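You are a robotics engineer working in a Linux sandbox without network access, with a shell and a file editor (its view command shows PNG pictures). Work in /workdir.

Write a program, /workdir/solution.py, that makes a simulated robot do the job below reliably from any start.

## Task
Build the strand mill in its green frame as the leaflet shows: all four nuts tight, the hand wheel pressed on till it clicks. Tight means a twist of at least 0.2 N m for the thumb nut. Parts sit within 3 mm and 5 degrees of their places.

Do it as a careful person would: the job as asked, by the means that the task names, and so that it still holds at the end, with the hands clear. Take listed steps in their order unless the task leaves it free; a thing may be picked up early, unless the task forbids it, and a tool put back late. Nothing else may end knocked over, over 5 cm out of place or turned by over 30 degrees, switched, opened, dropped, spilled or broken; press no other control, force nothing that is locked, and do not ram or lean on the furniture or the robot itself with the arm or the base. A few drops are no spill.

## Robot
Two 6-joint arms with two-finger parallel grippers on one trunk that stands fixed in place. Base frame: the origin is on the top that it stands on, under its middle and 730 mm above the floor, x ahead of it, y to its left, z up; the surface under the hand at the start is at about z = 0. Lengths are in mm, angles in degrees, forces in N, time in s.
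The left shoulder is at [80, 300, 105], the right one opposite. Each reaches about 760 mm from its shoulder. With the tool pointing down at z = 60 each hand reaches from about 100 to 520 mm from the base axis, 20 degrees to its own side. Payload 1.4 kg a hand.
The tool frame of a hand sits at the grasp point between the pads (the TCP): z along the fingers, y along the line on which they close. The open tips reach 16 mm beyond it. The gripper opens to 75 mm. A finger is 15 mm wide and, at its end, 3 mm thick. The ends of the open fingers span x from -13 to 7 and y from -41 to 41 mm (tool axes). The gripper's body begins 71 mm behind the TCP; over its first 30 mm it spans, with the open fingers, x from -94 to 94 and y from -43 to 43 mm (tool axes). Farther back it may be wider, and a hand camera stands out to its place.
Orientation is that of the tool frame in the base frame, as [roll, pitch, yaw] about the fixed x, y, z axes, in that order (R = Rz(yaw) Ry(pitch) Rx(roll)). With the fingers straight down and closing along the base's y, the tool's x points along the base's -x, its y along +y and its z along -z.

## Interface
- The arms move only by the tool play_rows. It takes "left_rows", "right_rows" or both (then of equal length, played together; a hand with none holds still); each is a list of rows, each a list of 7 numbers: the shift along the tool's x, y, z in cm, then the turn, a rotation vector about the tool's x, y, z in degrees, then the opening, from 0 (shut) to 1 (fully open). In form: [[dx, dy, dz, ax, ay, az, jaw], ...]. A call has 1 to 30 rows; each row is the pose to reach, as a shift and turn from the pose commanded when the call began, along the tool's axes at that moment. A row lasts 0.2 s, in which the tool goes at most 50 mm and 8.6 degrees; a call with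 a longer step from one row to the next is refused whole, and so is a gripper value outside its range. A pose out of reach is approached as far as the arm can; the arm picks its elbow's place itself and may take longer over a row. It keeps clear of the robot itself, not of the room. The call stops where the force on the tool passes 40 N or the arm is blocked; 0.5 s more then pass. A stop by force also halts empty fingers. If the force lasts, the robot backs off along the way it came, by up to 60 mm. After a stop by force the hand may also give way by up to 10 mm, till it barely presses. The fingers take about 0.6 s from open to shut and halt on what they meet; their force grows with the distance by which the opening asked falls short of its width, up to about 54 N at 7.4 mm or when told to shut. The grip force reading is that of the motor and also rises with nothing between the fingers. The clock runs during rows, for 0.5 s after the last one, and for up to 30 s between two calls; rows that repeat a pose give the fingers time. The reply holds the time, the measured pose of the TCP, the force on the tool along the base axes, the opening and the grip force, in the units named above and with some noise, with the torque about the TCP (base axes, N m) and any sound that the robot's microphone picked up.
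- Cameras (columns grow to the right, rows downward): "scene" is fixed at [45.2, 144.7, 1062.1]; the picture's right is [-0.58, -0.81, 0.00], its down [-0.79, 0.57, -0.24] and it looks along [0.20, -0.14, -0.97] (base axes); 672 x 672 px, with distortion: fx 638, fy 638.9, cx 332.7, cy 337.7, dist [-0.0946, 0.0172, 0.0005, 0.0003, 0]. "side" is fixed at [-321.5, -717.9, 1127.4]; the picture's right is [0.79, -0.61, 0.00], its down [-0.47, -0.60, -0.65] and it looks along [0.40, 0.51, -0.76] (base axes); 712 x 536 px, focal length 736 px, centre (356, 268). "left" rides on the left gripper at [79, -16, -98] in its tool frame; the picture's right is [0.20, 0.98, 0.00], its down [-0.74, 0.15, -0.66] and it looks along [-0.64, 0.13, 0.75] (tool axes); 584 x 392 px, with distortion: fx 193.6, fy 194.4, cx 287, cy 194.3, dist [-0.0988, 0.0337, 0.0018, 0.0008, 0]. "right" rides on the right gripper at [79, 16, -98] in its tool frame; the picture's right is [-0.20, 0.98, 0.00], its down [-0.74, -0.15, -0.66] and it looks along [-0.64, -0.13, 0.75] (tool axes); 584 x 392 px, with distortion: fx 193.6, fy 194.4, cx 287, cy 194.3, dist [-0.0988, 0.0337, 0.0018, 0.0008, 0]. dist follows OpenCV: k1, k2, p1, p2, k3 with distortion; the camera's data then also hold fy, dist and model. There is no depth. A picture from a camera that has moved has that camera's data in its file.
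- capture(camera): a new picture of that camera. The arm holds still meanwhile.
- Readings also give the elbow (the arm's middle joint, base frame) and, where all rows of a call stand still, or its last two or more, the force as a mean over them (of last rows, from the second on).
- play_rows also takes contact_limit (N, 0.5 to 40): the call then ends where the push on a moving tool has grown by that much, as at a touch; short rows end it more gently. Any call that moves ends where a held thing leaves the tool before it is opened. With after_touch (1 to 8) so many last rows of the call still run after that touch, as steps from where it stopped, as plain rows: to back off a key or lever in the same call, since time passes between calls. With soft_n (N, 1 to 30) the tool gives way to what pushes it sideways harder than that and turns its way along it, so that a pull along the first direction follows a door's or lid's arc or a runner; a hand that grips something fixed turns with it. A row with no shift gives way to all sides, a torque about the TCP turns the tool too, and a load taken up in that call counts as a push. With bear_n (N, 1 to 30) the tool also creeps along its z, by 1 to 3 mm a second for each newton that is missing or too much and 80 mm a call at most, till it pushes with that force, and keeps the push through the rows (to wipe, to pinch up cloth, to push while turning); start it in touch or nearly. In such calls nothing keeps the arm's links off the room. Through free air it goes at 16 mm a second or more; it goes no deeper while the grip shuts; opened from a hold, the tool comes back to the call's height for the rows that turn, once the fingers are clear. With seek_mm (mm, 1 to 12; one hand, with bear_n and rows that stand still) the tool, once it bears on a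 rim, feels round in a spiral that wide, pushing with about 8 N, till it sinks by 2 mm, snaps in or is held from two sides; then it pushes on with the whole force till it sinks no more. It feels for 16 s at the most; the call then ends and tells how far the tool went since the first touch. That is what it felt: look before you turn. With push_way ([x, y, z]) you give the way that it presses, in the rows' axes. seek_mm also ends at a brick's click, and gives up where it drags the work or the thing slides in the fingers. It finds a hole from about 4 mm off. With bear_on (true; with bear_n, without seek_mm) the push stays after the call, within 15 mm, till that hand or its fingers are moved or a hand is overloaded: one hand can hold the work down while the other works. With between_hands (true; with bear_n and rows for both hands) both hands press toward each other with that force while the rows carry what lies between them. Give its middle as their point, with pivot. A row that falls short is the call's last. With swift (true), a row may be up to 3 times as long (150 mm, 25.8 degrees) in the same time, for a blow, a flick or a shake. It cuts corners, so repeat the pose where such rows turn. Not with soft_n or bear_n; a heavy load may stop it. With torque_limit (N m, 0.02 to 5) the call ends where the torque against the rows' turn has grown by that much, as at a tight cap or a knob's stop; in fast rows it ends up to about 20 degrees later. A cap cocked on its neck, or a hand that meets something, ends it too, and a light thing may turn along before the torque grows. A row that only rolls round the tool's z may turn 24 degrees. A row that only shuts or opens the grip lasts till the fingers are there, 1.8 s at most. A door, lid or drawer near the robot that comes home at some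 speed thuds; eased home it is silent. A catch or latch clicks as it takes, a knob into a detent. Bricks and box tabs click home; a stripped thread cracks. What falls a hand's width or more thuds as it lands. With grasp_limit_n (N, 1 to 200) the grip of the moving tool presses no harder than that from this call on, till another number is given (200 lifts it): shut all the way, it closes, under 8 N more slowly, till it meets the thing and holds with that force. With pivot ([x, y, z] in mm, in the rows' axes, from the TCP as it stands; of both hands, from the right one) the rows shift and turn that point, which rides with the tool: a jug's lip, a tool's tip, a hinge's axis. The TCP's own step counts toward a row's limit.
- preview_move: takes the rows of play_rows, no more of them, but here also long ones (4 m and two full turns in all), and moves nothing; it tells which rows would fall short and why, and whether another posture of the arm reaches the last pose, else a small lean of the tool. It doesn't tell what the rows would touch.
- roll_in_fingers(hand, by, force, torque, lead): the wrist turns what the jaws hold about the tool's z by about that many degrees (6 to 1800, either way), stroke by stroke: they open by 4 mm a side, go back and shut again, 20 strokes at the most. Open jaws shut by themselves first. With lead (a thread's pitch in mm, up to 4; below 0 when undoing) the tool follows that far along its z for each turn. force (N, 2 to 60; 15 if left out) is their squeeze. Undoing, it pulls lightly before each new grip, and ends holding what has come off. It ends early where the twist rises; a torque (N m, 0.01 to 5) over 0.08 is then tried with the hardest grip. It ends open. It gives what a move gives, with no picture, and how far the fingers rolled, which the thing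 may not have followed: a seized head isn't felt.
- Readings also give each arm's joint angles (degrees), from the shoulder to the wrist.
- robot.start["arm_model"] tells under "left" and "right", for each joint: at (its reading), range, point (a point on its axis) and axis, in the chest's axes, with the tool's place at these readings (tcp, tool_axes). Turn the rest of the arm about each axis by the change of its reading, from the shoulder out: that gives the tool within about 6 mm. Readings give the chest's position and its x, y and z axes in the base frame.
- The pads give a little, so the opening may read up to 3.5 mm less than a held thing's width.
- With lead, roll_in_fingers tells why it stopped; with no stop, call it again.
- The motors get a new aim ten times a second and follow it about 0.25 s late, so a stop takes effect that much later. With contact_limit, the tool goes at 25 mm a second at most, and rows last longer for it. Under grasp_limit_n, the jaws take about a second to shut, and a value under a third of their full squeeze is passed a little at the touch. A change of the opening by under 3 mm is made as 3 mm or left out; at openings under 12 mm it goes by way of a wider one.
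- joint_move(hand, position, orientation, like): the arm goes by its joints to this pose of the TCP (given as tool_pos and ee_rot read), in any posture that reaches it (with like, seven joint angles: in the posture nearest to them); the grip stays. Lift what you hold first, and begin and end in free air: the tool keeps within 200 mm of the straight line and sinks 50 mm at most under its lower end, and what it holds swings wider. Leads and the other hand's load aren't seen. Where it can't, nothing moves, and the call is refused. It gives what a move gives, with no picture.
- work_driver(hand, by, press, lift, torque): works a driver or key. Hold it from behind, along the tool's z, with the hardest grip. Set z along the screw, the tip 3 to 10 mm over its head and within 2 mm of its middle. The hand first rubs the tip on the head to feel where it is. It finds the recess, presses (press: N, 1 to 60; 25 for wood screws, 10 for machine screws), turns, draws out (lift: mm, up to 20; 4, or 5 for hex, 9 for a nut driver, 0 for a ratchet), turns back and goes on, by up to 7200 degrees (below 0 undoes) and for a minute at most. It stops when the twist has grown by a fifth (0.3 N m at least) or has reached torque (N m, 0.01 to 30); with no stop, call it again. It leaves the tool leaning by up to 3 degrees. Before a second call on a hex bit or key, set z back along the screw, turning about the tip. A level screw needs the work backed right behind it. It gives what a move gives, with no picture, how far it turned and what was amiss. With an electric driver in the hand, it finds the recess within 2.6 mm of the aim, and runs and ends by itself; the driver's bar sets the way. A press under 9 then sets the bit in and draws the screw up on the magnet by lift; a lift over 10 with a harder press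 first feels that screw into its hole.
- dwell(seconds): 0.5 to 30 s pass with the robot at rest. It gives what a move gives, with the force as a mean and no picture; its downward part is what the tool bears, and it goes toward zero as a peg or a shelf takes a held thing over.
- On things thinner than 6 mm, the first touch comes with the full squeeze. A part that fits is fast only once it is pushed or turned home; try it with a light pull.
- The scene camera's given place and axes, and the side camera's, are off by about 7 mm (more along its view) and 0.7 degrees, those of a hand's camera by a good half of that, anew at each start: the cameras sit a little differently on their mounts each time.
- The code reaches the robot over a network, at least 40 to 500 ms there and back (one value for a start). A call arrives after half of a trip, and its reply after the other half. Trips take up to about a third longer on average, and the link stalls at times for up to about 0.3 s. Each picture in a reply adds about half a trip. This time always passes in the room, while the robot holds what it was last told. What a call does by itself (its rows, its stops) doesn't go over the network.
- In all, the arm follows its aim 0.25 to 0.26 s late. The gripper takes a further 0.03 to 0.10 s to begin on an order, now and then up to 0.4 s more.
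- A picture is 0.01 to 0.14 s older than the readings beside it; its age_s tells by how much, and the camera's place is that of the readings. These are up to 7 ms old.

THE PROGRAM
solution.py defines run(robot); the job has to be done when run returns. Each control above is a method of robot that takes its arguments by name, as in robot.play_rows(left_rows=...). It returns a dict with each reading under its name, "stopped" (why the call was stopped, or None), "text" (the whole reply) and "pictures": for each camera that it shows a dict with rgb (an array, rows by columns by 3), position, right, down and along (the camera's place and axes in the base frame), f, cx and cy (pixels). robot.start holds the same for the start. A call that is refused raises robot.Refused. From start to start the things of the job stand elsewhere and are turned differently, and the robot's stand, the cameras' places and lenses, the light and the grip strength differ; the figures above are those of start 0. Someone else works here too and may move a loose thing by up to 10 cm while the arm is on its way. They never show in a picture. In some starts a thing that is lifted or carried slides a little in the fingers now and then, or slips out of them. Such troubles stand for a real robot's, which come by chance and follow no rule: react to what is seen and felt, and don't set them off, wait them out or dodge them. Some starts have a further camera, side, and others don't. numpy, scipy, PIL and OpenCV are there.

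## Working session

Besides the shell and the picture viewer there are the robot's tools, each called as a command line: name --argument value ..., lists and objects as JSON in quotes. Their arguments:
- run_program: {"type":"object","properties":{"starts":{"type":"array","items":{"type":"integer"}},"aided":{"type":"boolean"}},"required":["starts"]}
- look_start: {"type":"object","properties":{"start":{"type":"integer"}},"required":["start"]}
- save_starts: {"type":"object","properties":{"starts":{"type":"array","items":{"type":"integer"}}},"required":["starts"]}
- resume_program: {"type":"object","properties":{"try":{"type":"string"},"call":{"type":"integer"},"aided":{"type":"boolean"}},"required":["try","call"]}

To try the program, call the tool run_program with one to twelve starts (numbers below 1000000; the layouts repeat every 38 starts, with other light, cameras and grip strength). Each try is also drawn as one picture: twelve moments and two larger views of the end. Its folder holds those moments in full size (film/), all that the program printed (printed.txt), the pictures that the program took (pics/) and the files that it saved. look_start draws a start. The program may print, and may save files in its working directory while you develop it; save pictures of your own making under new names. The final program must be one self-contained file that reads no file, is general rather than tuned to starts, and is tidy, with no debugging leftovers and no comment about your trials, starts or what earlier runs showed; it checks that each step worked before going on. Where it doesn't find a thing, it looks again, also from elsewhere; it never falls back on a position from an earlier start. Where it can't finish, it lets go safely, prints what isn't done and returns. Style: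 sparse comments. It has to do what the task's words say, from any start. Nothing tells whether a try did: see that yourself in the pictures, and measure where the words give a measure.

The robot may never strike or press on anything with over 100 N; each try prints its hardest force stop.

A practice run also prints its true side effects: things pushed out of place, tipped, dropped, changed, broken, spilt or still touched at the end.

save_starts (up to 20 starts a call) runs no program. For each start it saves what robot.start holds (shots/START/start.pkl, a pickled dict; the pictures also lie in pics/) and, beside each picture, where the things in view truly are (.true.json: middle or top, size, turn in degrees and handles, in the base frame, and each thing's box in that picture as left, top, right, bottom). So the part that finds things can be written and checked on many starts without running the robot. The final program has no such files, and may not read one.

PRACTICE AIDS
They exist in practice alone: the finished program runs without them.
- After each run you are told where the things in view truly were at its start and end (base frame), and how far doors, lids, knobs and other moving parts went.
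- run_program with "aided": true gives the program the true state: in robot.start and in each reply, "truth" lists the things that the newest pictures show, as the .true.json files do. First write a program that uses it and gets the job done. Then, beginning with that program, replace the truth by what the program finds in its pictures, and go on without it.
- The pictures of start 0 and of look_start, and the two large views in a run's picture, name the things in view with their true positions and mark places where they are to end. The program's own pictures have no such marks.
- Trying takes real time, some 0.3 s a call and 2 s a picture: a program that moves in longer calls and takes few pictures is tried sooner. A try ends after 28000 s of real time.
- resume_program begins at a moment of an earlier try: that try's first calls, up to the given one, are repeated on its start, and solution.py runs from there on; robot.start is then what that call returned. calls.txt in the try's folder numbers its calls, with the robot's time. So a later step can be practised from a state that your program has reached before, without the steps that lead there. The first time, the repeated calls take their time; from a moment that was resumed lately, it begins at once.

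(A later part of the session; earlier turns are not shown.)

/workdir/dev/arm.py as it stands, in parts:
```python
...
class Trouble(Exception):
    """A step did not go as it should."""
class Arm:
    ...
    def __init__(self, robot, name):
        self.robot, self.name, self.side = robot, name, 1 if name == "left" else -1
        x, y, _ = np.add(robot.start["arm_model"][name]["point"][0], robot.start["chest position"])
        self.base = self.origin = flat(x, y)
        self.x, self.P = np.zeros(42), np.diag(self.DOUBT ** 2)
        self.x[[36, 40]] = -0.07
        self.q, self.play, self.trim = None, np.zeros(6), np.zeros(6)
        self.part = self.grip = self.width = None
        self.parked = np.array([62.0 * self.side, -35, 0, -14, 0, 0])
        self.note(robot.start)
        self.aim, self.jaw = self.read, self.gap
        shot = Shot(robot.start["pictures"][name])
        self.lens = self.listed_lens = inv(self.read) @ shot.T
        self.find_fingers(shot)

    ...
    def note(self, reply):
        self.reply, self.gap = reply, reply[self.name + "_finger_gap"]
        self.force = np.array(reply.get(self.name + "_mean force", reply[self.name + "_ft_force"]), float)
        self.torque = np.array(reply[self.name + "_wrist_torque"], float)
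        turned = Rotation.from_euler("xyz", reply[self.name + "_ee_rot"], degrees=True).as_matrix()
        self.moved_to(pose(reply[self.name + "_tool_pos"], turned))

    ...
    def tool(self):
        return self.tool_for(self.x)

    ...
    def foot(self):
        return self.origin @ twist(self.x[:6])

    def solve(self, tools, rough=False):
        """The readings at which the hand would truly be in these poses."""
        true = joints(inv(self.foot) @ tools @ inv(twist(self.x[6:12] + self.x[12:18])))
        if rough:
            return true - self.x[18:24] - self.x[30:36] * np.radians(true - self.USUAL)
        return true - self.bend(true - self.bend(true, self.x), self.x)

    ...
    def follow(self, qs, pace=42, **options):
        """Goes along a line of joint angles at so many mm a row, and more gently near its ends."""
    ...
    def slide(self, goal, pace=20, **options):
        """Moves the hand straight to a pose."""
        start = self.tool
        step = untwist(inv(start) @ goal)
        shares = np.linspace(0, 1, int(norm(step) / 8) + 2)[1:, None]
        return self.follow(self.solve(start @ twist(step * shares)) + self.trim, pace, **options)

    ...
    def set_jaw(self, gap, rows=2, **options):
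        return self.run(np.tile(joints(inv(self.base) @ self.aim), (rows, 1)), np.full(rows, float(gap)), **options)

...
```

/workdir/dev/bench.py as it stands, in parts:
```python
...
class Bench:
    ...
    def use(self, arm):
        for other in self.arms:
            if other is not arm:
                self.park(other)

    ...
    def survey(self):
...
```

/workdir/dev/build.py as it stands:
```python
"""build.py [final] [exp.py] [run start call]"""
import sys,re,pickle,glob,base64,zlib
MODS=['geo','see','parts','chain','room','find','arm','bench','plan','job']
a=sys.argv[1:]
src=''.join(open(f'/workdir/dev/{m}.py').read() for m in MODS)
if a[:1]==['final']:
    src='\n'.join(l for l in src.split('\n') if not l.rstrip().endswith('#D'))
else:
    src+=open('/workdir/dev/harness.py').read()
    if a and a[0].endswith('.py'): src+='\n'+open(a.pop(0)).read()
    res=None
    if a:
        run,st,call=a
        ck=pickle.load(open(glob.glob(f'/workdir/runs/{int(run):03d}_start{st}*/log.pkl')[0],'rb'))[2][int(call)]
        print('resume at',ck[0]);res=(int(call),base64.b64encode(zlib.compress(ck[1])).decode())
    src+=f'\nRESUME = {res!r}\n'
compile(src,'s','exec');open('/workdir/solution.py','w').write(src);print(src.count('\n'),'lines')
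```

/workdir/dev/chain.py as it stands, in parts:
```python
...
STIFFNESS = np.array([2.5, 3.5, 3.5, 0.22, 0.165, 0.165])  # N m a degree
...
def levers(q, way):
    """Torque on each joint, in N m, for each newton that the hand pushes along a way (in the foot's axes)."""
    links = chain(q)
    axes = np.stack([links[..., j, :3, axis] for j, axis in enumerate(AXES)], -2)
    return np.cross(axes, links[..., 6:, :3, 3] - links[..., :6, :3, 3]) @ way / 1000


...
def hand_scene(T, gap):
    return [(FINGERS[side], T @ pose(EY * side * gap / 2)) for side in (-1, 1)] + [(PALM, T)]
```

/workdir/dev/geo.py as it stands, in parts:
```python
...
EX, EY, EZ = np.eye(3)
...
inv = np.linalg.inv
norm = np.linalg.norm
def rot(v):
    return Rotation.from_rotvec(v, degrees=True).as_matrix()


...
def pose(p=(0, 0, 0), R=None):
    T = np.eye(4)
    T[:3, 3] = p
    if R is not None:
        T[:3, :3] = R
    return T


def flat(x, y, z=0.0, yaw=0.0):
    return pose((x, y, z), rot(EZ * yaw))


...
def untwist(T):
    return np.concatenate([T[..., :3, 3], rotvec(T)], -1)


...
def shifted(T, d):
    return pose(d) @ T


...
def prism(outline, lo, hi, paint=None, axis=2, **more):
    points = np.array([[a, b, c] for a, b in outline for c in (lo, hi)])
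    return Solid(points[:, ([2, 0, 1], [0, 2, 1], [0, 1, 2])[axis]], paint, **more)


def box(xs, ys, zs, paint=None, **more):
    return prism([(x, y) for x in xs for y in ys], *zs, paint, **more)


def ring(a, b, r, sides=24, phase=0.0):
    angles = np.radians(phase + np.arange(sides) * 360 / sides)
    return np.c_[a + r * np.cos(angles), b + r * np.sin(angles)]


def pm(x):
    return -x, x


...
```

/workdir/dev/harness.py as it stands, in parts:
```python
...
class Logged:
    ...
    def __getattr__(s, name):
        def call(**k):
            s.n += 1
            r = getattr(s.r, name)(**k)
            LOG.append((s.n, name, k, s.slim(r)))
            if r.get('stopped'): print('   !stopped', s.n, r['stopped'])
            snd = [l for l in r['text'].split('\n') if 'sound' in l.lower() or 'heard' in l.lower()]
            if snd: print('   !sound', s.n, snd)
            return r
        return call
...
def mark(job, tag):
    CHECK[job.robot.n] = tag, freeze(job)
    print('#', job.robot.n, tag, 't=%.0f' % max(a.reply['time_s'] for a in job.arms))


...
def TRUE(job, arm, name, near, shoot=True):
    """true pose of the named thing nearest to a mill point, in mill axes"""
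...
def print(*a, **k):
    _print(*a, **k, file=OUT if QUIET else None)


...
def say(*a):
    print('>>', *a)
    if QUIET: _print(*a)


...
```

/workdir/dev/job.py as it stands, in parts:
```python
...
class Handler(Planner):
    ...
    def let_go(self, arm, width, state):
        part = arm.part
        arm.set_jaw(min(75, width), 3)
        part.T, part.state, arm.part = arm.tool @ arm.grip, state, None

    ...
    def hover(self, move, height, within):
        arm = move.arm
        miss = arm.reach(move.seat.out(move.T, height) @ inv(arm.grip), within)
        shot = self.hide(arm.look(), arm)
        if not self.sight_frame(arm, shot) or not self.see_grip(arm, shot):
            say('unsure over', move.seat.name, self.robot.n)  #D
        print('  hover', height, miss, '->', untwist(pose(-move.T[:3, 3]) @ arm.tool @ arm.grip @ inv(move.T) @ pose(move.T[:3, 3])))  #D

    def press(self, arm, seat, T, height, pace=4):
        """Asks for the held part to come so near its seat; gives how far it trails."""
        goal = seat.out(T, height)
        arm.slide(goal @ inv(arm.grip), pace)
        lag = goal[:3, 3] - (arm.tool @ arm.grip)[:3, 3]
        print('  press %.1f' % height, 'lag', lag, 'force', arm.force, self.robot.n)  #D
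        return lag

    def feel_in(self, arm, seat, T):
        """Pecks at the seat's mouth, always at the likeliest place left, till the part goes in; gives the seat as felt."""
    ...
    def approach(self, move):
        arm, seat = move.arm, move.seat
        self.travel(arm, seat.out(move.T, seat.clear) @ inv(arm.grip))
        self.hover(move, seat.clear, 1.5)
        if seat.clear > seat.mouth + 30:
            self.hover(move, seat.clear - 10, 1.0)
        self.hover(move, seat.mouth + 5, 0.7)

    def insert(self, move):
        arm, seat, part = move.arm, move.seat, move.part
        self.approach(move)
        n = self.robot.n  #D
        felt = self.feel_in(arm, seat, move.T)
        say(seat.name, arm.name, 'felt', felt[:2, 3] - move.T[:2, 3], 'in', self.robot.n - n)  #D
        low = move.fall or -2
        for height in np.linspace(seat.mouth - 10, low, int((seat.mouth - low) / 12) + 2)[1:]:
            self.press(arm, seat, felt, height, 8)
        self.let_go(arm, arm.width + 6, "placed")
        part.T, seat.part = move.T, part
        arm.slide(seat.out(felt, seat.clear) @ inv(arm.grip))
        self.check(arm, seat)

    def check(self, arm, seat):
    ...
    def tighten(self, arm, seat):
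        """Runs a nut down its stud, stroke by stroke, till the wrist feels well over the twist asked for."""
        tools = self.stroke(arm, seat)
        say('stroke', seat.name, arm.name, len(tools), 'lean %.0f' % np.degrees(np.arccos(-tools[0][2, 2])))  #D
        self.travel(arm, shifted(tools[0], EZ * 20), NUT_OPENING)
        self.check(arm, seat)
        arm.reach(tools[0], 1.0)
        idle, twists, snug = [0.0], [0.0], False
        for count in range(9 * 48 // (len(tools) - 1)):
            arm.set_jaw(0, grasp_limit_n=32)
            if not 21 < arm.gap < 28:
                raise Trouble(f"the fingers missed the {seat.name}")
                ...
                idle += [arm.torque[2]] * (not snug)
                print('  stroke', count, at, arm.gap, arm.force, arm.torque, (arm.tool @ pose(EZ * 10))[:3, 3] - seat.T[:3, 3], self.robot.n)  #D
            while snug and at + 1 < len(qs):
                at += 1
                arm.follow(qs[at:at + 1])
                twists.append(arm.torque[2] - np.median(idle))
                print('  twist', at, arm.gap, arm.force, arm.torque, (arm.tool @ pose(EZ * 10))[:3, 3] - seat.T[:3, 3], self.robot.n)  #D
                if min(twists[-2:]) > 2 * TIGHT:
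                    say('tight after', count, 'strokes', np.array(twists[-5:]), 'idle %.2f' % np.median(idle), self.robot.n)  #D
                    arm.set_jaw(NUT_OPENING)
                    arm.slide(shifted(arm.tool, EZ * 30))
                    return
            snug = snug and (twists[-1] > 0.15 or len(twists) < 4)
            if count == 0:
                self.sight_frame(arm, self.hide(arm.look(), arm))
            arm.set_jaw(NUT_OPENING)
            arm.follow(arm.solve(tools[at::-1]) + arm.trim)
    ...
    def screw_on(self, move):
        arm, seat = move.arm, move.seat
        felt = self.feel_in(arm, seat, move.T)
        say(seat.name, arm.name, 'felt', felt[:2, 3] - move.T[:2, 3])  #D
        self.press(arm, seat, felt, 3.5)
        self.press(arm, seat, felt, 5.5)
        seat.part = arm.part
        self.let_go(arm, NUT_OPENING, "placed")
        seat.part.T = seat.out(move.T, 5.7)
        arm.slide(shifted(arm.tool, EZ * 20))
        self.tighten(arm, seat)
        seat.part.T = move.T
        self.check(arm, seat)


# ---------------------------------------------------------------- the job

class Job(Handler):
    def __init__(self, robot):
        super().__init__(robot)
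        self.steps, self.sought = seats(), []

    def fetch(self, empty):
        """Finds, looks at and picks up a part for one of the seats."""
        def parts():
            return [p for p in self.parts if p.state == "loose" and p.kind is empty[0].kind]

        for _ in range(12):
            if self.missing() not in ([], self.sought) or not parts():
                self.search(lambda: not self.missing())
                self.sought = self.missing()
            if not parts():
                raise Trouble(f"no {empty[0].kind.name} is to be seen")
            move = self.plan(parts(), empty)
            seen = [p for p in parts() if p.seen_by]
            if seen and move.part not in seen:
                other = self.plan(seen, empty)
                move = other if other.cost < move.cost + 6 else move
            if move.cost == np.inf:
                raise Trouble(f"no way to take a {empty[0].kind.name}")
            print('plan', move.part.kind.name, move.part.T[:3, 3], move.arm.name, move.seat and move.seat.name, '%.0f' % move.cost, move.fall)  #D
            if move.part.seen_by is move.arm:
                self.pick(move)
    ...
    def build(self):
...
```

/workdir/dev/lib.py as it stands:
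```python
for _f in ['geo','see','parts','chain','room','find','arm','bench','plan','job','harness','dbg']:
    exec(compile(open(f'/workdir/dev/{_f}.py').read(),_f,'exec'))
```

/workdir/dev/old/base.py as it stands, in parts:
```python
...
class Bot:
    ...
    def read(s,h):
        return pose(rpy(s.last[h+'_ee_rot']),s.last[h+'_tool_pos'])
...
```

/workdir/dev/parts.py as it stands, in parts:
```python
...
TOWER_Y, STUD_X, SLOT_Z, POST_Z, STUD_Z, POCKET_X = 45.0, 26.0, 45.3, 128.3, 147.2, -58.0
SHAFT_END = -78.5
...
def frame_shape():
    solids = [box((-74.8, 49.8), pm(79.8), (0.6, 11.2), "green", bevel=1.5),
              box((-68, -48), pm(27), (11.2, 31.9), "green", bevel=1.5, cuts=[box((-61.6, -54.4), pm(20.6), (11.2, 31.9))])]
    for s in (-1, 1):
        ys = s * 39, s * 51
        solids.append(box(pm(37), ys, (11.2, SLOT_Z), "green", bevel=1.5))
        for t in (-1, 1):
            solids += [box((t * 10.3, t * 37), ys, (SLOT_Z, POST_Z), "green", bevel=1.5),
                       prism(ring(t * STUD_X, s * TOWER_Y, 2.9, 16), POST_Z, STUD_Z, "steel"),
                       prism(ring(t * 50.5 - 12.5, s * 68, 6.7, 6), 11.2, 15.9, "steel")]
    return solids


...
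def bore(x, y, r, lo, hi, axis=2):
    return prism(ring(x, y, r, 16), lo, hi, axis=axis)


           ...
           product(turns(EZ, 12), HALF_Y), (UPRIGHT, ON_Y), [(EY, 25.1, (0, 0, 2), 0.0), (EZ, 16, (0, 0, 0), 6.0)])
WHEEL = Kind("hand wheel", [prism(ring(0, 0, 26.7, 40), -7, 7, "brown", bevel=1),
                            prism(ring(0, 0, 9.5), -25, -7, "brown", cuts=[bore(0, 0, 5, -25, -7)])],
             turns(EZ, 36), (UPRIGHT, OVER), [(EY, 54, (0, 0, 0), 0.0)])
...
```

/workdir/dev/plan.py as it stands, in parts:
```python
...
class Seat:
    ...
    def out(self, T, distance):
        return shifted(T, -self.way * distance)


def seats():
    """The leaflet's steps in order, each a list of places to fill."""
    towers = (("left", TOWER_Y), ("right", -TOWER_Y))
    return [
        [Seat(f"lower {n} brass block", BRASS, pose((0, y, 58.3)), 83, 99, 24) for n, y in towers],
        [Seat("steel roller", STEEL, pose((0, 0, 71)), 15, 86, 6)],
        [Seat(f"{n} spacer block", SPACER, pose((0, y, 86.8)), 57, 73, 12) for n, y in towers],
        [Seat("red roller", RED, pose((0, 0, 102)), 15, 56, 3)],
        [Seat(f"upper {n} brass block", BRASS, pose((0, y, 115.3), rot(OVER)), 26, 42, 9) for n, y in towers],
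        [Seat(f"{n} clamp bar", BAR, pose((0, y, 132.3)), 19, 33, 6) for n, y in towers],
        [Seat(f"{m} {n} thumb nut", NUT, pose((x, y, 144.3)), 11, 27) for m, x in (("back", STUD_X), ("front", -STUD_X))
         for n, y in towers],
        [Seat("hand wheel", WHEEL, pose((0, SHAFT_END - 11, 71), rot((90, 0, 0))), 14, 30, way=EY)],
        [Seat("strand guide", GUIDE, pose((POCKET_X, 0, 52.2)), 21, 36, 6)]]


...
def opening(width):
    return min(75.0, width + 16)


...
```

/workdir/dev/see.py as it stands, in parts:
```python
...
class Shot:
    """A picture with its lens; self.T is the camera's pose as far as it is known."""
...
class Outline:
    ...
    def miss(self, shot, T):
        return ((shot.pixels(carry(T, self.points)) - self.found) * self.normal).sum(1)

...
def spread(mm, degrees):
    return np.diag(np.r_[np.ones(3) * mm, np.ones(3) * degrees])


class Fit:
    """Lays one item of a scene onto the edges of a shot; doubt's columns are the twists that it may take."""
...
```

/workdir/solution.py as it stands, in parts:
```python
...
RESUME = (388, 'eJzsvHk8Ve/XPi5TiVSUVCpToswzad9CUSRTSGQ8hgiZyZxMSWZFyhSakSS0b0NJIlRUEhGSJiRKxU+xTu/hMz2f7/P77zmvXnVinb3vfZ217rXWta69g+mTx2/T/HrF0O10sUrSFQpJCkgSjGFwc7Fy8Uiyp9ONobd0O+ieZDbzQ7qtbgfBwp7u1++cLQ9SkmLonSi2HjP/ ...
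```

View /workdir/m1.png

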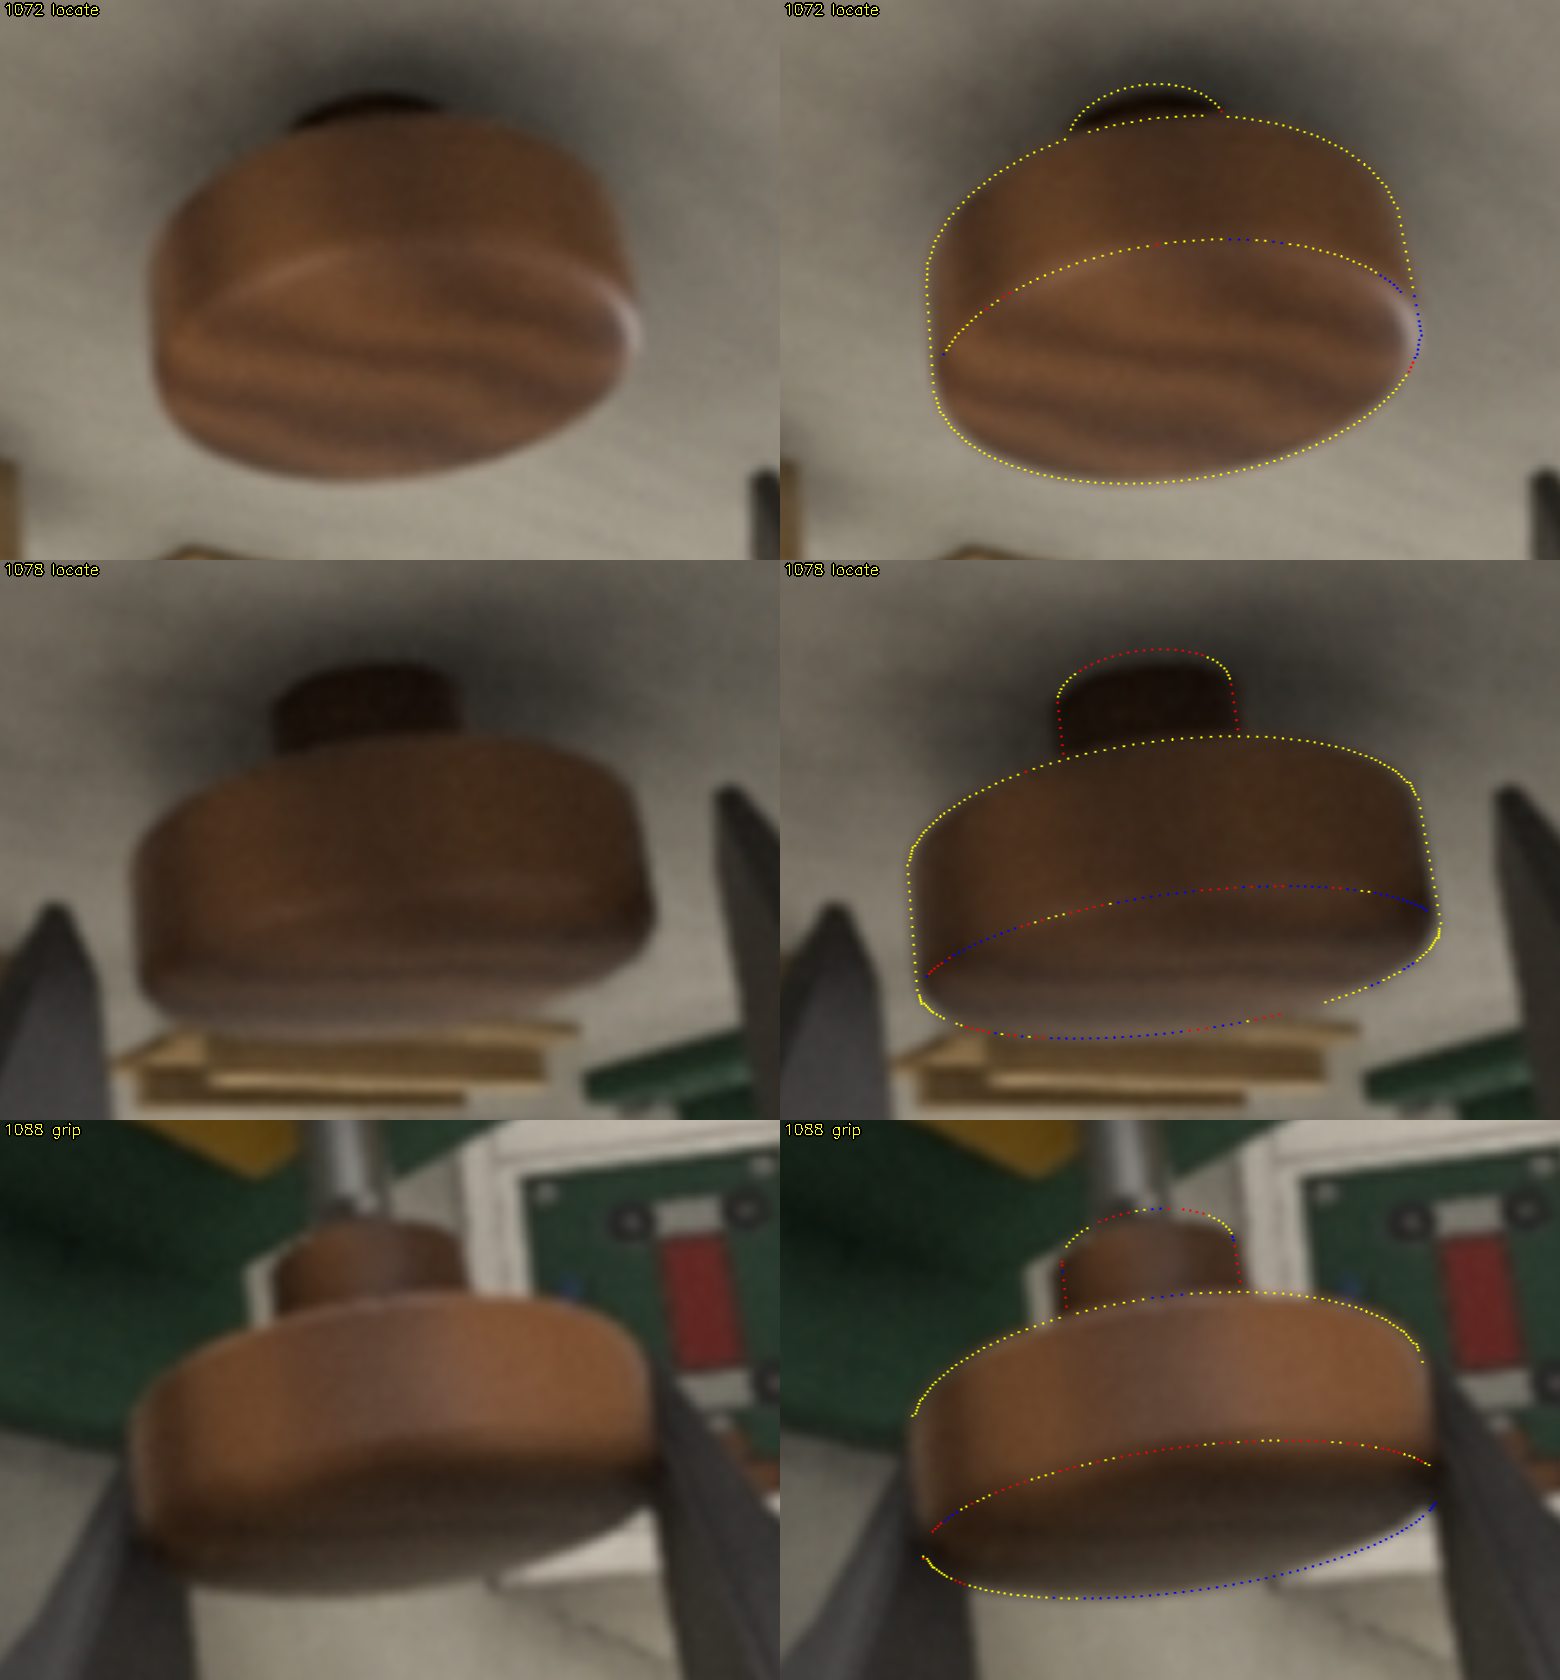

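```bash
cd /workdir/dev; cat > w1.py <<'E'
exec(open('lib.py').read())
R=Run(20,0);j=R.job(1088);arm=j.move.arm
data=[]
for m,tag,uv,tr,ms,T in R.notes:
    if m>=1070 and tag in('locate','grip'):
        sh=Shot(R.pic(m));gap=R.log[m][2]['right_finger_gap'];data.append((m,sh,T,hand_scene(inv(arm.lens),gap)))
def shape(r,t,b,h,hb,tot=32):
    return [prism(ring(0,0,r,40),7-t,7,'brown',bevel=b),prism(ring(0,0,h),7-tot,7-t,'brown',bevel=hb)]
def ev(p,show=False):
    s=shape(*p);c=0
    for m,sh,T,o in data:
        f=Fit(sh,[(s,T)]+o,0,spread(3,1.5),(3,2,2));o_=f.outline;w=o_.trust*(o_.paints[:,0]!=o_.paints[:,1])
        c+=(w*np.exp(-(o_.miss(sh,f.T)/0.5)**2)).sum()/w.sum()
        if show:print(m,untwist(inv(T)@f.T),'%.2f'%f.score)
    return c/len(data)
p=[27,14,2,10,0.5];best=ev(p);print(best)
for it in range(2):
    for k,d in((1,.7),(2,.7),(3,.4),(4,.7)):
        for s in(1,-1):
            while True:
                q=list(p);q[k]+=s*d/(it+1)
                if q[k]<0:break
                v=ev(q)
                if v<=best:break
                p,best=q,v
    print(p,best)
ev(p,True)
E
python3 w1.py
```

```text
Traceback (most recent call last):
  File "/workdir/dev/w1.py", line 6, in <module>
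    sh=Shot(R.pic(m));gap=R.log[m][2]['right_finger_gap'];data.append((m,sh,T,hand_scene(inv(arm.lens),gap)))
                          ~~~~~~~~~~~^^^^^^^^^^^^^^^^^^^^
KeyError: 'right_finger_gap'
```

```bash
cd /workdir/dev; sed -i "s/gap=R.log\[m\]\[2\]/gap=R.log[m-1][2]/" w1.py; python3 w1.py
```

```text
0.7135080693737855
[27, 15.399999999999999, 2, 10.8, 1.9] 0.8227483185561647
[27, 15.049999999999999, 1.65, 11.0, 1.9] 0.8376188359945738
1070 [ 1.09 -1.02 -2.01 -0.21  0.15 -0.05] 0.64
1072 [ 1.28  1.3  -0.67  0.14  0.09 -0.07] 0.65
1075 [ 1.19  1.37 -0.45  0.04  0.14 -0.13] 0.61
1078 [ 0.8   0.68  0.44  0.29 -0.28  0.07] 0.45
1081 [ 0.39  0.26  0.76 -0.22 -0.55 -0.  ] 0.55
1085 [ 1.16  1.09 -0.08 -0.57  0.08  0.07] 0.52
1088 [ 0.85  0.66  0.14 -0.65  0.38  0.15] 0.45
```

```bash
cd /workdir/dev; python3 - <<'E'
s=open('parts.py').read()
s=s.replace('''[prism(ring(0, 0, 26.7, 40), -7, 7, "brown", bevel=1),
                            prism(ring(0, 0, 9.5), -25, -7, "brown", cuts=[bore(0, 0, 5, -25, -7)])],''','''[prism(ring(0, 0, 27, 40), -7.5, 7.5, "brown", bevel=1.7),
                            prism(ring(0, 0, 11), -24.5, -7.5, "brown", bevel=1.9, cuts=[bore(0, 0, 5, -24.5, -7.5)])],''')
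open('parts.py','w').write(s)
E
cat > x3.py <<'E'
def experiment(job):
    job._F=flat(335,-90)
    move=job.move; arm=move.arm; seat=move.seat; T=move.T
    def tell(tag):
        r=arm.reply
        f=arm.force;tq=arm.torque;N=arm.tool@arm.grip
        txt=[l for l in r['text'].split('\n') if not l.startswith(('left','right','chest','time'))]
        extra={k:v for k,v in r.items() if not k.startswith(('left','right','chest','time','text','pictures','truth','stopped'))}
        t=TRUE(job,arm,'wheel',T[:3,3])
        say(tag,N[:3,3].round(1),N[:3,2],arm.gap,'F',f.round(0),'tq',tq.round(1),'true',*t[:3],txt or '',extra or '')
        return txt
    job.hover(move,19,0.7);job.hover(move,18,0.7);tell('hover')
    for h in (14,12,10,8,6,4,2,0,-2,-4):
        lag=job.press(arm,seat,T,h);tell('h%d'%h)
        if lag[1]>2.5:break
    mark(job,'on')
    goal=shifted(arm.tool,EY*1)
    for force in range(4,33,4):
        q=arm.solve(goal)
        q=q+arm.trim+levers(q,EY@arm.foot[:3,:3])*force/STIFFNESS
        arm.follow(q[None],6)
        if tell('f%d'%force):break
    arm.follow((arm.q+arm.trim)[None],6);tell('relaxed')
    arm.set_jaw(72);tell('open')
E
python3 build.py x3.py 20 0 1088
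```

```text
resume at over hand wheel
1929 lines
```

resume_program --try "020_start0" --call 1088 --aided true

```text
start 0: the program ran to its end; ended at 1618 s after 37 calls; force stops 0; side effects: none; picture: runs/021_start0/film.png
truly, at the start (base frame, mm): brass bearing block middle [187.0, 70.0, 13.0], turned -85.0 degrees; black spacer block middle [121.0, 129.0, 16.0], turned -109.0 degrees; brass bearing block middle [382.0, 41.0, 13.0], turned -79.0 degrees; brass bearing block middle [121.0, 46.0, 13.0], turned 6.0 degrees; black spacer block middle [95.0, -152.0, 16.0], turned 145.0 degrees; brass bearing block middle [285.0, 135.0, 13.0], turned -94.0 degrees; steel roller middle [253.0, 234.0, 25.0], turned 0.0 degrees; red rubber roller middle [317.0, 245.0, 25.0], turned 0.0 degrees; clamp bar middle [365.0, -246.0, 18.0], turned -90.0 degrees; clamp bar middle [365.0, -304.0, 18.0], turned -90.0 degrees; blue strand guide middle [335.0, -410.0, 46.0], turned -90.0 degrees; thumb nut middle [493.0, -278.0, 8.0], turned 157.0 degrees; thumb nut middle [406.0, -181.0, 8.0], turned -20.0 degrees; thumb nut middle [241.0, 37.0, 8.0], turned 27.0 degrees; thumb nut middle [132.0, -243.0, 8.0], turned 78.0 degrees; wooden hand wheel middle [228.0, -381.0, 16.0], turned -35.0 degrees
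truly, at the end (base frame, mm): brass bearing block middle [335.0, -45.0, 58.0], turned -90.0 degrees; black spacer block middle [335.0, -135.0, 87.0], turned 90.0 degrees; brass bearing block middle [335.0, -135.0, 115.0], turned -90.0 degrees; brass bearing block middle [335.0, -135.0, 58.0], turned -90.0 degrees; black spacer block middle [335.0, -45.0, 87.0], turned -90.0 degrees; brass bearing block middle [335.0, -45.0, 115.0], turned -90.0 degrees; steel roller middle [335.0, -99.0, 71.0], turned -180.0 degrees; red rubber roller middle [335.0, -89.0, 102.0], turned -180.0 degrees; clamp bar middle [336.0, -45.0, 132.0], turned -91.0 degrees; clamp bar middle [334.0, -135.0, 132.0], turned -91.0 degrees; blue strand guide middle [335.0, -410.0, 46.0], turned -90.0 degrees; thumb nut middle [309.0, -135.0, 144.0], turned 104.0 degrees; thumb nut middle [309.0, -45.0, 144.0], turned 1.0 degrees; thumb nut middle [361.0, -135.0, 144.0], turned -54.0 degrees; thumb nut middle [361.0, -45.0, 144.0], turned -53.0 degrees; wooden hand wheel middle [336.0, -169.0, 71.0], turned -180.0 degrees
hover [   1.1 -107.5   71.5] [-0. -1.  0.] 52.0 F [ 1. -1. -2.] tq [ 0. -0.  0.] true [   0. -101.   72.] -180.0 90  
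h14 [   0.3 -104.    71.3] [ 0. -1. -0.] 52.0 F [ 2. -1. -1.] tq [0. 0. 0.] true [  0. -97.  72.] -180.0 90  
h12 [   0.4 -101.4   71.4] [-0. -1.  0.] 52.0 F [ 1. -3. -2.] tq [0. 0. 0.] true [  0. -95.  72.] -180.0 90  
h10 [   0.8 -100.    71.3] [-0. -1.  0.] 52.0 F [ 2. -3. -1.] tq [0. 0. 0.] true [  0. -93.  72.] -180.0 90  
h8 [  0.9 -98.5  70.4] [-0.   -1.    0.01] 52.0 F [-0. -1.  0.] tq [0. 0. 0.] true [  1. -92.  72.] -179.0 90  
h6 [  0.8 -95.1  69.8] [-0.01 -1.    0.01] 52.0 F [ 1. -2. -1.] tq [0. 0. 0.] true [  0. -89.  71.] -179.0 90  
h4 [  1.2 -93.5  70. ] [-0.01 -1.    0.01] 52.0 F [-1. -1. -1.] tq [0. 0. 0.] true [  1. -87.  71.] -179.0 90  
h2 [  0.9 -91.6  69.9] [-0.01 -1.    0.01] 52.0 F [ 0. -1. -0.] tq [0. 0. 0.] true [  1. -85.  71.] -179.0 90  
h0 [  1.  -90.   69.8] [-0.01 -1.    0.01] 52.0 F [ 1. -1. -2.] tq [0. 0. 0.] true [  1. -83.  71.] -179.0 90  
h-2 [  1.2 -88.3  69.6] [-0.   -1.    0.01] 52.0 F [ 0. -2.  1.] tq [0. 0. 0.] true [  0. -82.  71.] -179.0 90  
h-4 [  0.9 -86.6  69.5] [-0.01 -1.    0.01] 52.0 F [ 0. -3. -0.] tq [0. 0. 0.] true [  1. -80.  71.] -179.0 90  
f4 [  0.3 -85.8  69.7] [-0.01 -1.    0.01] 51.8 F [ -0. -10.  -0.] tq [0.  0.  0.2] true [  1. -80.  71.] -180.0 90  
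f8 [  0.7 -85.   69.7] [-0.01 -1.    0.01] 51.8 F [ -3. -16.  -1.] tq [ 0.  -0.1  0.1] true [  1. -80.  71.] -179.0 90  
f12 [ -0.7 -83.2  69.8] [-0.01 -1.    0.01] 51.8 F [ -0. -22.  -3.] tq [ 0.1 -0.   0.1] true [  1. -79.  71.] -180.0 90 ['heard: snap'] {'heard': 'snap'}
relaxed [  0.3 -84.1  69.1] [-0.02 -1.    0.01] 51.8 F [ 0. -8. -0.] tq [0.  0.  0.1] true [  1. -79.  71.] -180.0 90  
open [  1.1 -84.9  71.7] [-0.02 -1.    0.01] 71.5 F [-3. -1.  4.] tq [-0.5  0.2 -0.2] true [  1. -79.  71.] -180.0 90  
calls 1125 cpu 1
```

```bash
cd /workdir/dev; python3 - <<'E'
s=open('job.py').read()
s=s.replace('''        seat.part.T = move.T
        self.check(arm, seat)

''','''        seat.part.T = move.T
        self.check(arm, seat)

    # ------------------------------------------------------------ the wheel

    def press_on(self, move):
        """Slides the wheel on, then pushes along the shaft, harder and harder, till it clicks."""
        arm, seat = move.arm, move.seat
        felt = self.feel_in(arm, seat, move.T)
        say(seat.name, arm.name, 'felt', felt[:3, 3] - move.T[:3, 3])  #D
        arm.sounds.clear()
        for height in range(4, -9, -2):
            if self.press(arm, seat, felt, height) @ seat.way > 2.5:
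                break
        q = arm.solve(shifted(arm.tool, seat.way))
        for push in np.arange(3, 36, 2.5):
            if arm.sounds or norm(arm.force) > 35:
                break
            arm.follow([q + arm.trim + levers(q, seat.way @ arm.foot[:3, :3]) * push / STIFFNESS], 6)
            print('  push', push, arm.force, arm.torque, (arm.tool @ arm.grip)[:3, 3] - move.T[:3, 3], arm.sounds, self.robot.n)  #D
        say('wheel', arm.sounds, arm.force, 'push', push, (arm.tool @ arm.grip)[:3, 3] - move.T[:3, 3])  #D
        arm.follow([arm.q + arm.trim], 6)
        if not arm.sounds:
            raise Trouble("the hand wheel does not click")
        seat.part = arm.part
        self.let_go(arm, opening(arm.width), "placed")
        seat.part.T = move.T
        arm.slide(seat.out(arm.tool, seat.clear))
        self.check(arm, seat)

''')
s=s.replace('''            self.approach(move)
            self.move = move
            mark(self, 'over ' + move.seat.name)  #D
            raise SystemError
''','''            self.approach(move)
            self.press_on(move)
''')
open('job.py','w').write(s)
s=open('arm.py').read()
s=s.replace("        self.part = self.grip = self.width = None\n","        self.part = self.grip = self.width = None\n        self.sounds = []\n")
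s=s.replace('''        self.torque = np.array(''','''        self.sounds += [reply["heard"]] if reply.get("heard") else []
        self.torque = np.array(''')
open('arm.py','w').write(s)
s=open('harness.py').read()
s=s.replace("""            snd = [l for l in r['text'].split('\\n') if 'sound' in l.lower() or 'heard' in l.lower()]
            if snd: print('   !sound', s.n, snd)""","""            if r.get('heard'): say('!sound', s.n, r['heard'])""").replace("print('   !stopped', s.n, r['stopped'])","(print if 'torque_limit' in k else say)('!stopped', s.n, r['stopped'][:100])")
open('harness.py','w').write(s)
E
cat > x3.py <<'E'
def experiment(job):
    for a in job.arms:a.sounds=[]
    job.press_on(job.move)
    job.build()
    job.use(None)
E
python3 build.py x3.py 20 0 1088
```

```text
resume at over hand wheel
1936 lines
```

resume_program --try "020_start0" --call 1088 --aided true

```text
start 0: the program ran to its end; ended at 1647 s after 43 calls; force stops 0; side effects: none; picture: runs/022_start0/film.png
truly, at the start (base frame, mm): brass bearing block middle [187.0, 70.0, 13.0], turned -85.0 degrees; black spacer block middle [121.0, 129.0, 16.0], turned -109.0 degrees; brass bearing block middle [382.0, 41.0, 13.0], turned -79.0 degrees; brass bearing block middle [121.0, 46.0, 13.0], turned 6.0 degrees; black spacer block middle [95.0, -152.0, 16.0], turned 145.0 degrees; brass bearing block middle [285.0, 135.0, 13.0], turned -94.0 degrees; steel roller middle [253.0, 234.0, 25.0], turned 0.0 degrees; red rubber roller middle [317.0, 245.0, 25.0], turned 0.0 degrees; clamp bar middle [365.0, -246.0, 18.0], turned -90.0 degrees; clamp bar middle [365.0, -304.0, 18.0], turned -90.0 degrees; blue strand guide middle [335.0, -410.0, 46.0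], turned -90.0 degrees; thumb nut middle [493.0, -278.0, 8.0], turned 157.0 degrees; thumb nut middle [406.0, -181.0, 8.0], turned -20.0 degrees; thumb nut middle [241.0, 37.0, 8.0], turned 27.0 degrees; thumb nut middle [132.0, -243.0, 8.0], turned 78.0 degrees; wooden hand wheel middle [228.0, -381.0, 16.0], turned -35.0 degrees
truly, at the end (base frame, mm): brass bearing block middle [335.0, -45.0, 58.0], turned -90.0 degrees; black spacer block middle [335.0, -135.0, 87.0], turned 90.0 degrees; brass bearing block middle [335.0, -135.0, 115.0], turned -90.0 degrees; black spacer block middle [335.0, -45.0, 87.0], turned -90.0 degrees; brass bearing block middle [335.0, -45.0, 115.0], turned -90.0 degrees; steel roller middle [335.0, -99.0, 71.0], turned -180.0 degrees; red rubber roller middle [335.0, -89.0, 102.0], turned -180.0 degrees; clamp bar middle [336.0, -45.0, 132.0], turned -91.0 degrees; clamp bar middle [334.0, -135.0, 132.0], turned -91.0 degrees; blue strand guide middle [277.0, -90.0, 57.0], turned -90.0 degrees; thumb nut middle [309.0, -135.0, 144.0], turned 104.0 degrees; thumb nut middle [309.0, -45.0, 144.0], turned 1.0 degrees; thumb nut middle [361.0, -135.0, 144.0], turned -54.0 degrees; thumb nut middle [361.0, -45.0, 144.0], turned -53.0 degrees; wooden hand wheel middle [336.0, -169.0, 71.0], turned -180.0 degrees
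hand wheel right felt [-0.1   0.   -0.45]
!sound 1098 snap
wheel ['snap'] [ -6.3 -19.8   0.4] push 3.0 [ 0.21  5.04 -1.15]
strand guide right felt [-0.27  0.05] in 4
calls 1131 cpu 2
```

View /workdir/runs/022_start0/film.png

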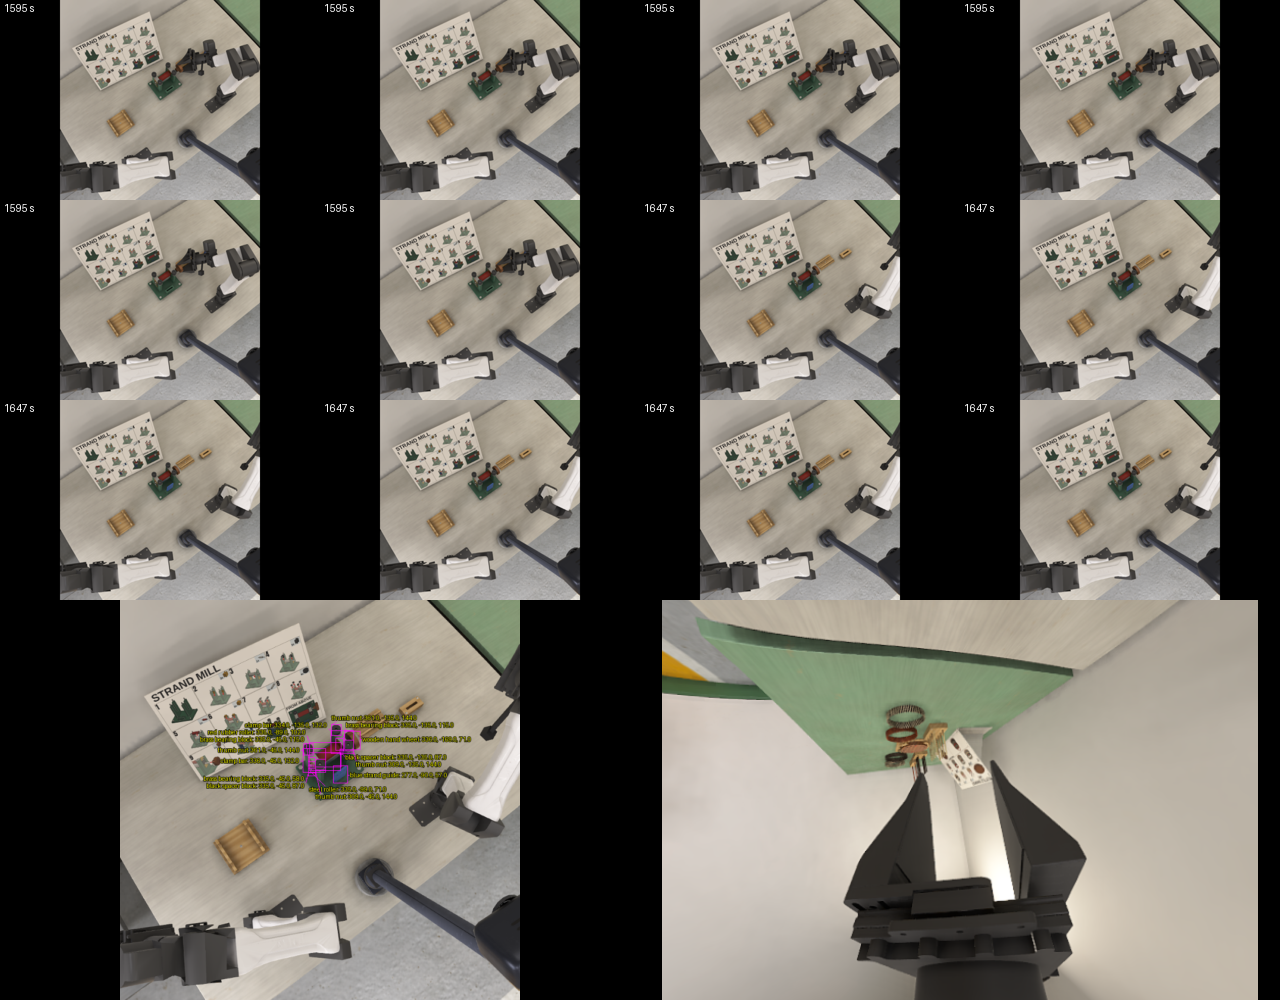

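```bash
cd /workdir/dev; cut -c1-170 ../runs/022_start0/out.txt
```

```text
  press 12.5 lag [1.27 0.37 0.51] force [ 1.2 -1.4 -1.8] 1089
  press 10.0 lag [-0.24  0.89  0.68] force [-0.3 -1.9 -0.5] 1090
  press 7.5 lag [ 0.1  -0.2   0.45] force [ 1.  -1.3 -2.5] 1091
>> hand wheel right felt [-0.1   0.   -0.45]
  press 4.0 lag [-0.5   0.41  0.25] force [ 1.4 -1.8 -2.3] 1092
  press 2.0 lag [-0.19  0.72  0.23] force [ 1.8 -1.6 -2.7] 1093
  press 0.0 lag [-0.31  0.63  0.34] force [ 1.7 -1.2 -1.1] 1094
  press -2.0 lag [-0.49  0.35  0.42] force [ 2.1 -2.7 -1.6] 1095
  press -4.0 lag [-0.81  1.25  0.65] force [-0.2 -6.1 -1.7] 1096
  press -6.0 lag [-0.72  2.36  0.83] force [ -4.9 -14.5   1.1] 1097
>> !sound 1098 snap
  press -8.0 lag [-0.31  2.96  0.7 ] force [ -6.3 -19.8   0.4] 1098
>> wheel ['snap'] [ -6.3 -19.8   0.4] push 3.0 [ 0.21  5.04 -1.15]
  frame right 0.75 n184 s3.0 True 1102 [ 1.57 -0.05  0.14 -0.08  0.27 -0.07]
  check 0.44 n90 [ 0.68  3.28 -0.38] 1102
plan strand guide [  -0.43 -319.3    46.  ] right strand guide 4 0.0
  holder 0.61 a0.88 n158 s2.1 True [0.03 0.71 0.63]
  locate strand guide 0.88 a0.93 n124 s0.5 True 1104 [0.13 0.05 0.01] [ 0.01 -0.01  0.02 -0.05 -0.01  0.01]
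plan strand guide [  -0.27 -318.54   46.  ] right strand guide 4 0.0
  holder 0.64 a0.89 n199 s1.2 True [-1.   -0.94 -0.05]
  locate strand guide 0.90 a0.91 n148 s0.3 True 1106 [0.2  0.02 0.02] [-0.01 -0.   -0.03 -0.01 -0.02  0.01]
  holder 0.62 a0.91 n204 s0.8 True [ 0.05 -0.06 -0.1 ]
  locate strand guide 0.89 a0.94 n151 s0.2 True 1108 [ 0.17  0.02 -0.22] [ 0.01 -0.   -0.01 -0.01 -0.02  0.01]
  holder 0.59 a0.81 n226 s1.1 True [0.   0.41 0.24]
  locate strand guide 0.73 a0.79 n158 s0.9 True 1112 [-0.16  0.08  1.15] [ 0.04 -0.02  0.07 -0.02  0.    0.03]
  gap 39.0 40 53.8
  grip 0.78 n178 s0.3 1115 [-0.16  0.03  0.08  0.02 -0.02 -0.04] free 0.78 n180 [-0.05  0.04 -0.04 -0.05 -0.17 -0.18]
  frame right 0.78 n228 s1.3 True 1119 [-0.45  0.25 -0.09 -0.13 -0.05  0.05]
  grip 0.47 n96 s0.7 1119 [-0.09  0.05  0.54 -0.02 -0.04 -0.04] free 0.46 n96 [ 0.    0.09  0.6  -0.06 -0.14 -0.18]
  hover 36 [ 0.14 -0.65 -0.18 -0.3  -0.11  0.15] -> [ 0.73 -0.17 35.93  0.4  -0.25  0.09]
  frame right 0.75 n236 s1.4 True 1121 [ 0.08  0.17 -0.24 -0.07  0.03  0.  ]
  grip 0.50 n122 s0.6 1121 [-0.2   0.03 -0.12 -0.02  0.15 -0.02] free 0.52 n122 [-0.91  0.01  0.57 -0.06  0.78 -0.09]
  hover 26 [ 0.14 -0.47  0.15 -0.45 -0.29  0.2 ] -> [ 0.33  0.08 26.1   0.49 -0.1   0.09]
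  press 19.5 lag [ 0.78 -0.08 -1.2 ] force [ 0.2 -0.6  1.6] 1122
  press 17.0 lag [ 0.11 -0.48 -1.78] force [ 0.8 -0.2  0.5] 1123
  press 14.5 lag [ 0.19 -0.28 -0.76] force [ 1.1 -1.   1.4] 1124
  press 12.0 lag [ 0.27 -0.05 -0.95] force [0.9 0.  2. ] 1125
>> strand guide right felt [-0.27  0.05] in 4
  press 4.5 lag [-0.4   0.75 -1.13] force [0.  0.1 1.5] 1126
  press -2.0 lag [-0.96  1.2  -5.31] force [-5.1 -0.9 17.8] 1127
  frame right 0.70 n215 s0.8 True 1130 [-0.09 -0.07  0.11 -0.05  0.02  0.07]
  check 0.41 n63 [0.52 0.18 3.21] 1130
# 1130 done t=1643
>> calls 1131 cpu 2
```

```bash
cd /workdir/dev; python3 - <<'E'
s=open('plan.py').read()
s=s.replace('pose((POCKET_X, 0, 52.2)), 21, 36, 6)','pose((POCKET_X, 0, 57)), 16, 31, 6)').replace("pose((0, SHAFT_END - 11, 71), rot((90, 0, 0))), 14, 30","pose((0, SHAFT_END - 9.5, 71), rot((90, 0, 0))), 15, 31")
open('plan.py','w').write(s)
s=open('parts.py').read()
s=s.replace("box((-61.6, -54.4), pm(20.6), (11.2, 31.9))","box((-61.6, -54.4), pm(20.6), (16, 31.9))")
open('parts.py','w').write(s)
s=open('job.py').read()
s=s.replace("say(seat.name, arm.name, 'felt'","print(seat.name, arm.name, 'felt'").replace("say('stroke'","print('stroke'").replace("say('tight after'","print('tight after'").replace("say('wheel'","print('wheel'")
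open('job.py','w').write(s)
E
cat > x1.py <<'E'
def experiment(job):
    if not RESUME:
        job.survey()
        mark(job,'surveyed')
    try:
        job.build()
    finally:
        say('placed',sum(bool(s.part) for st in job.steps for s in st))
    job.use(None)
E
python3 build.py x1.py
```

```text
1940 lines
```

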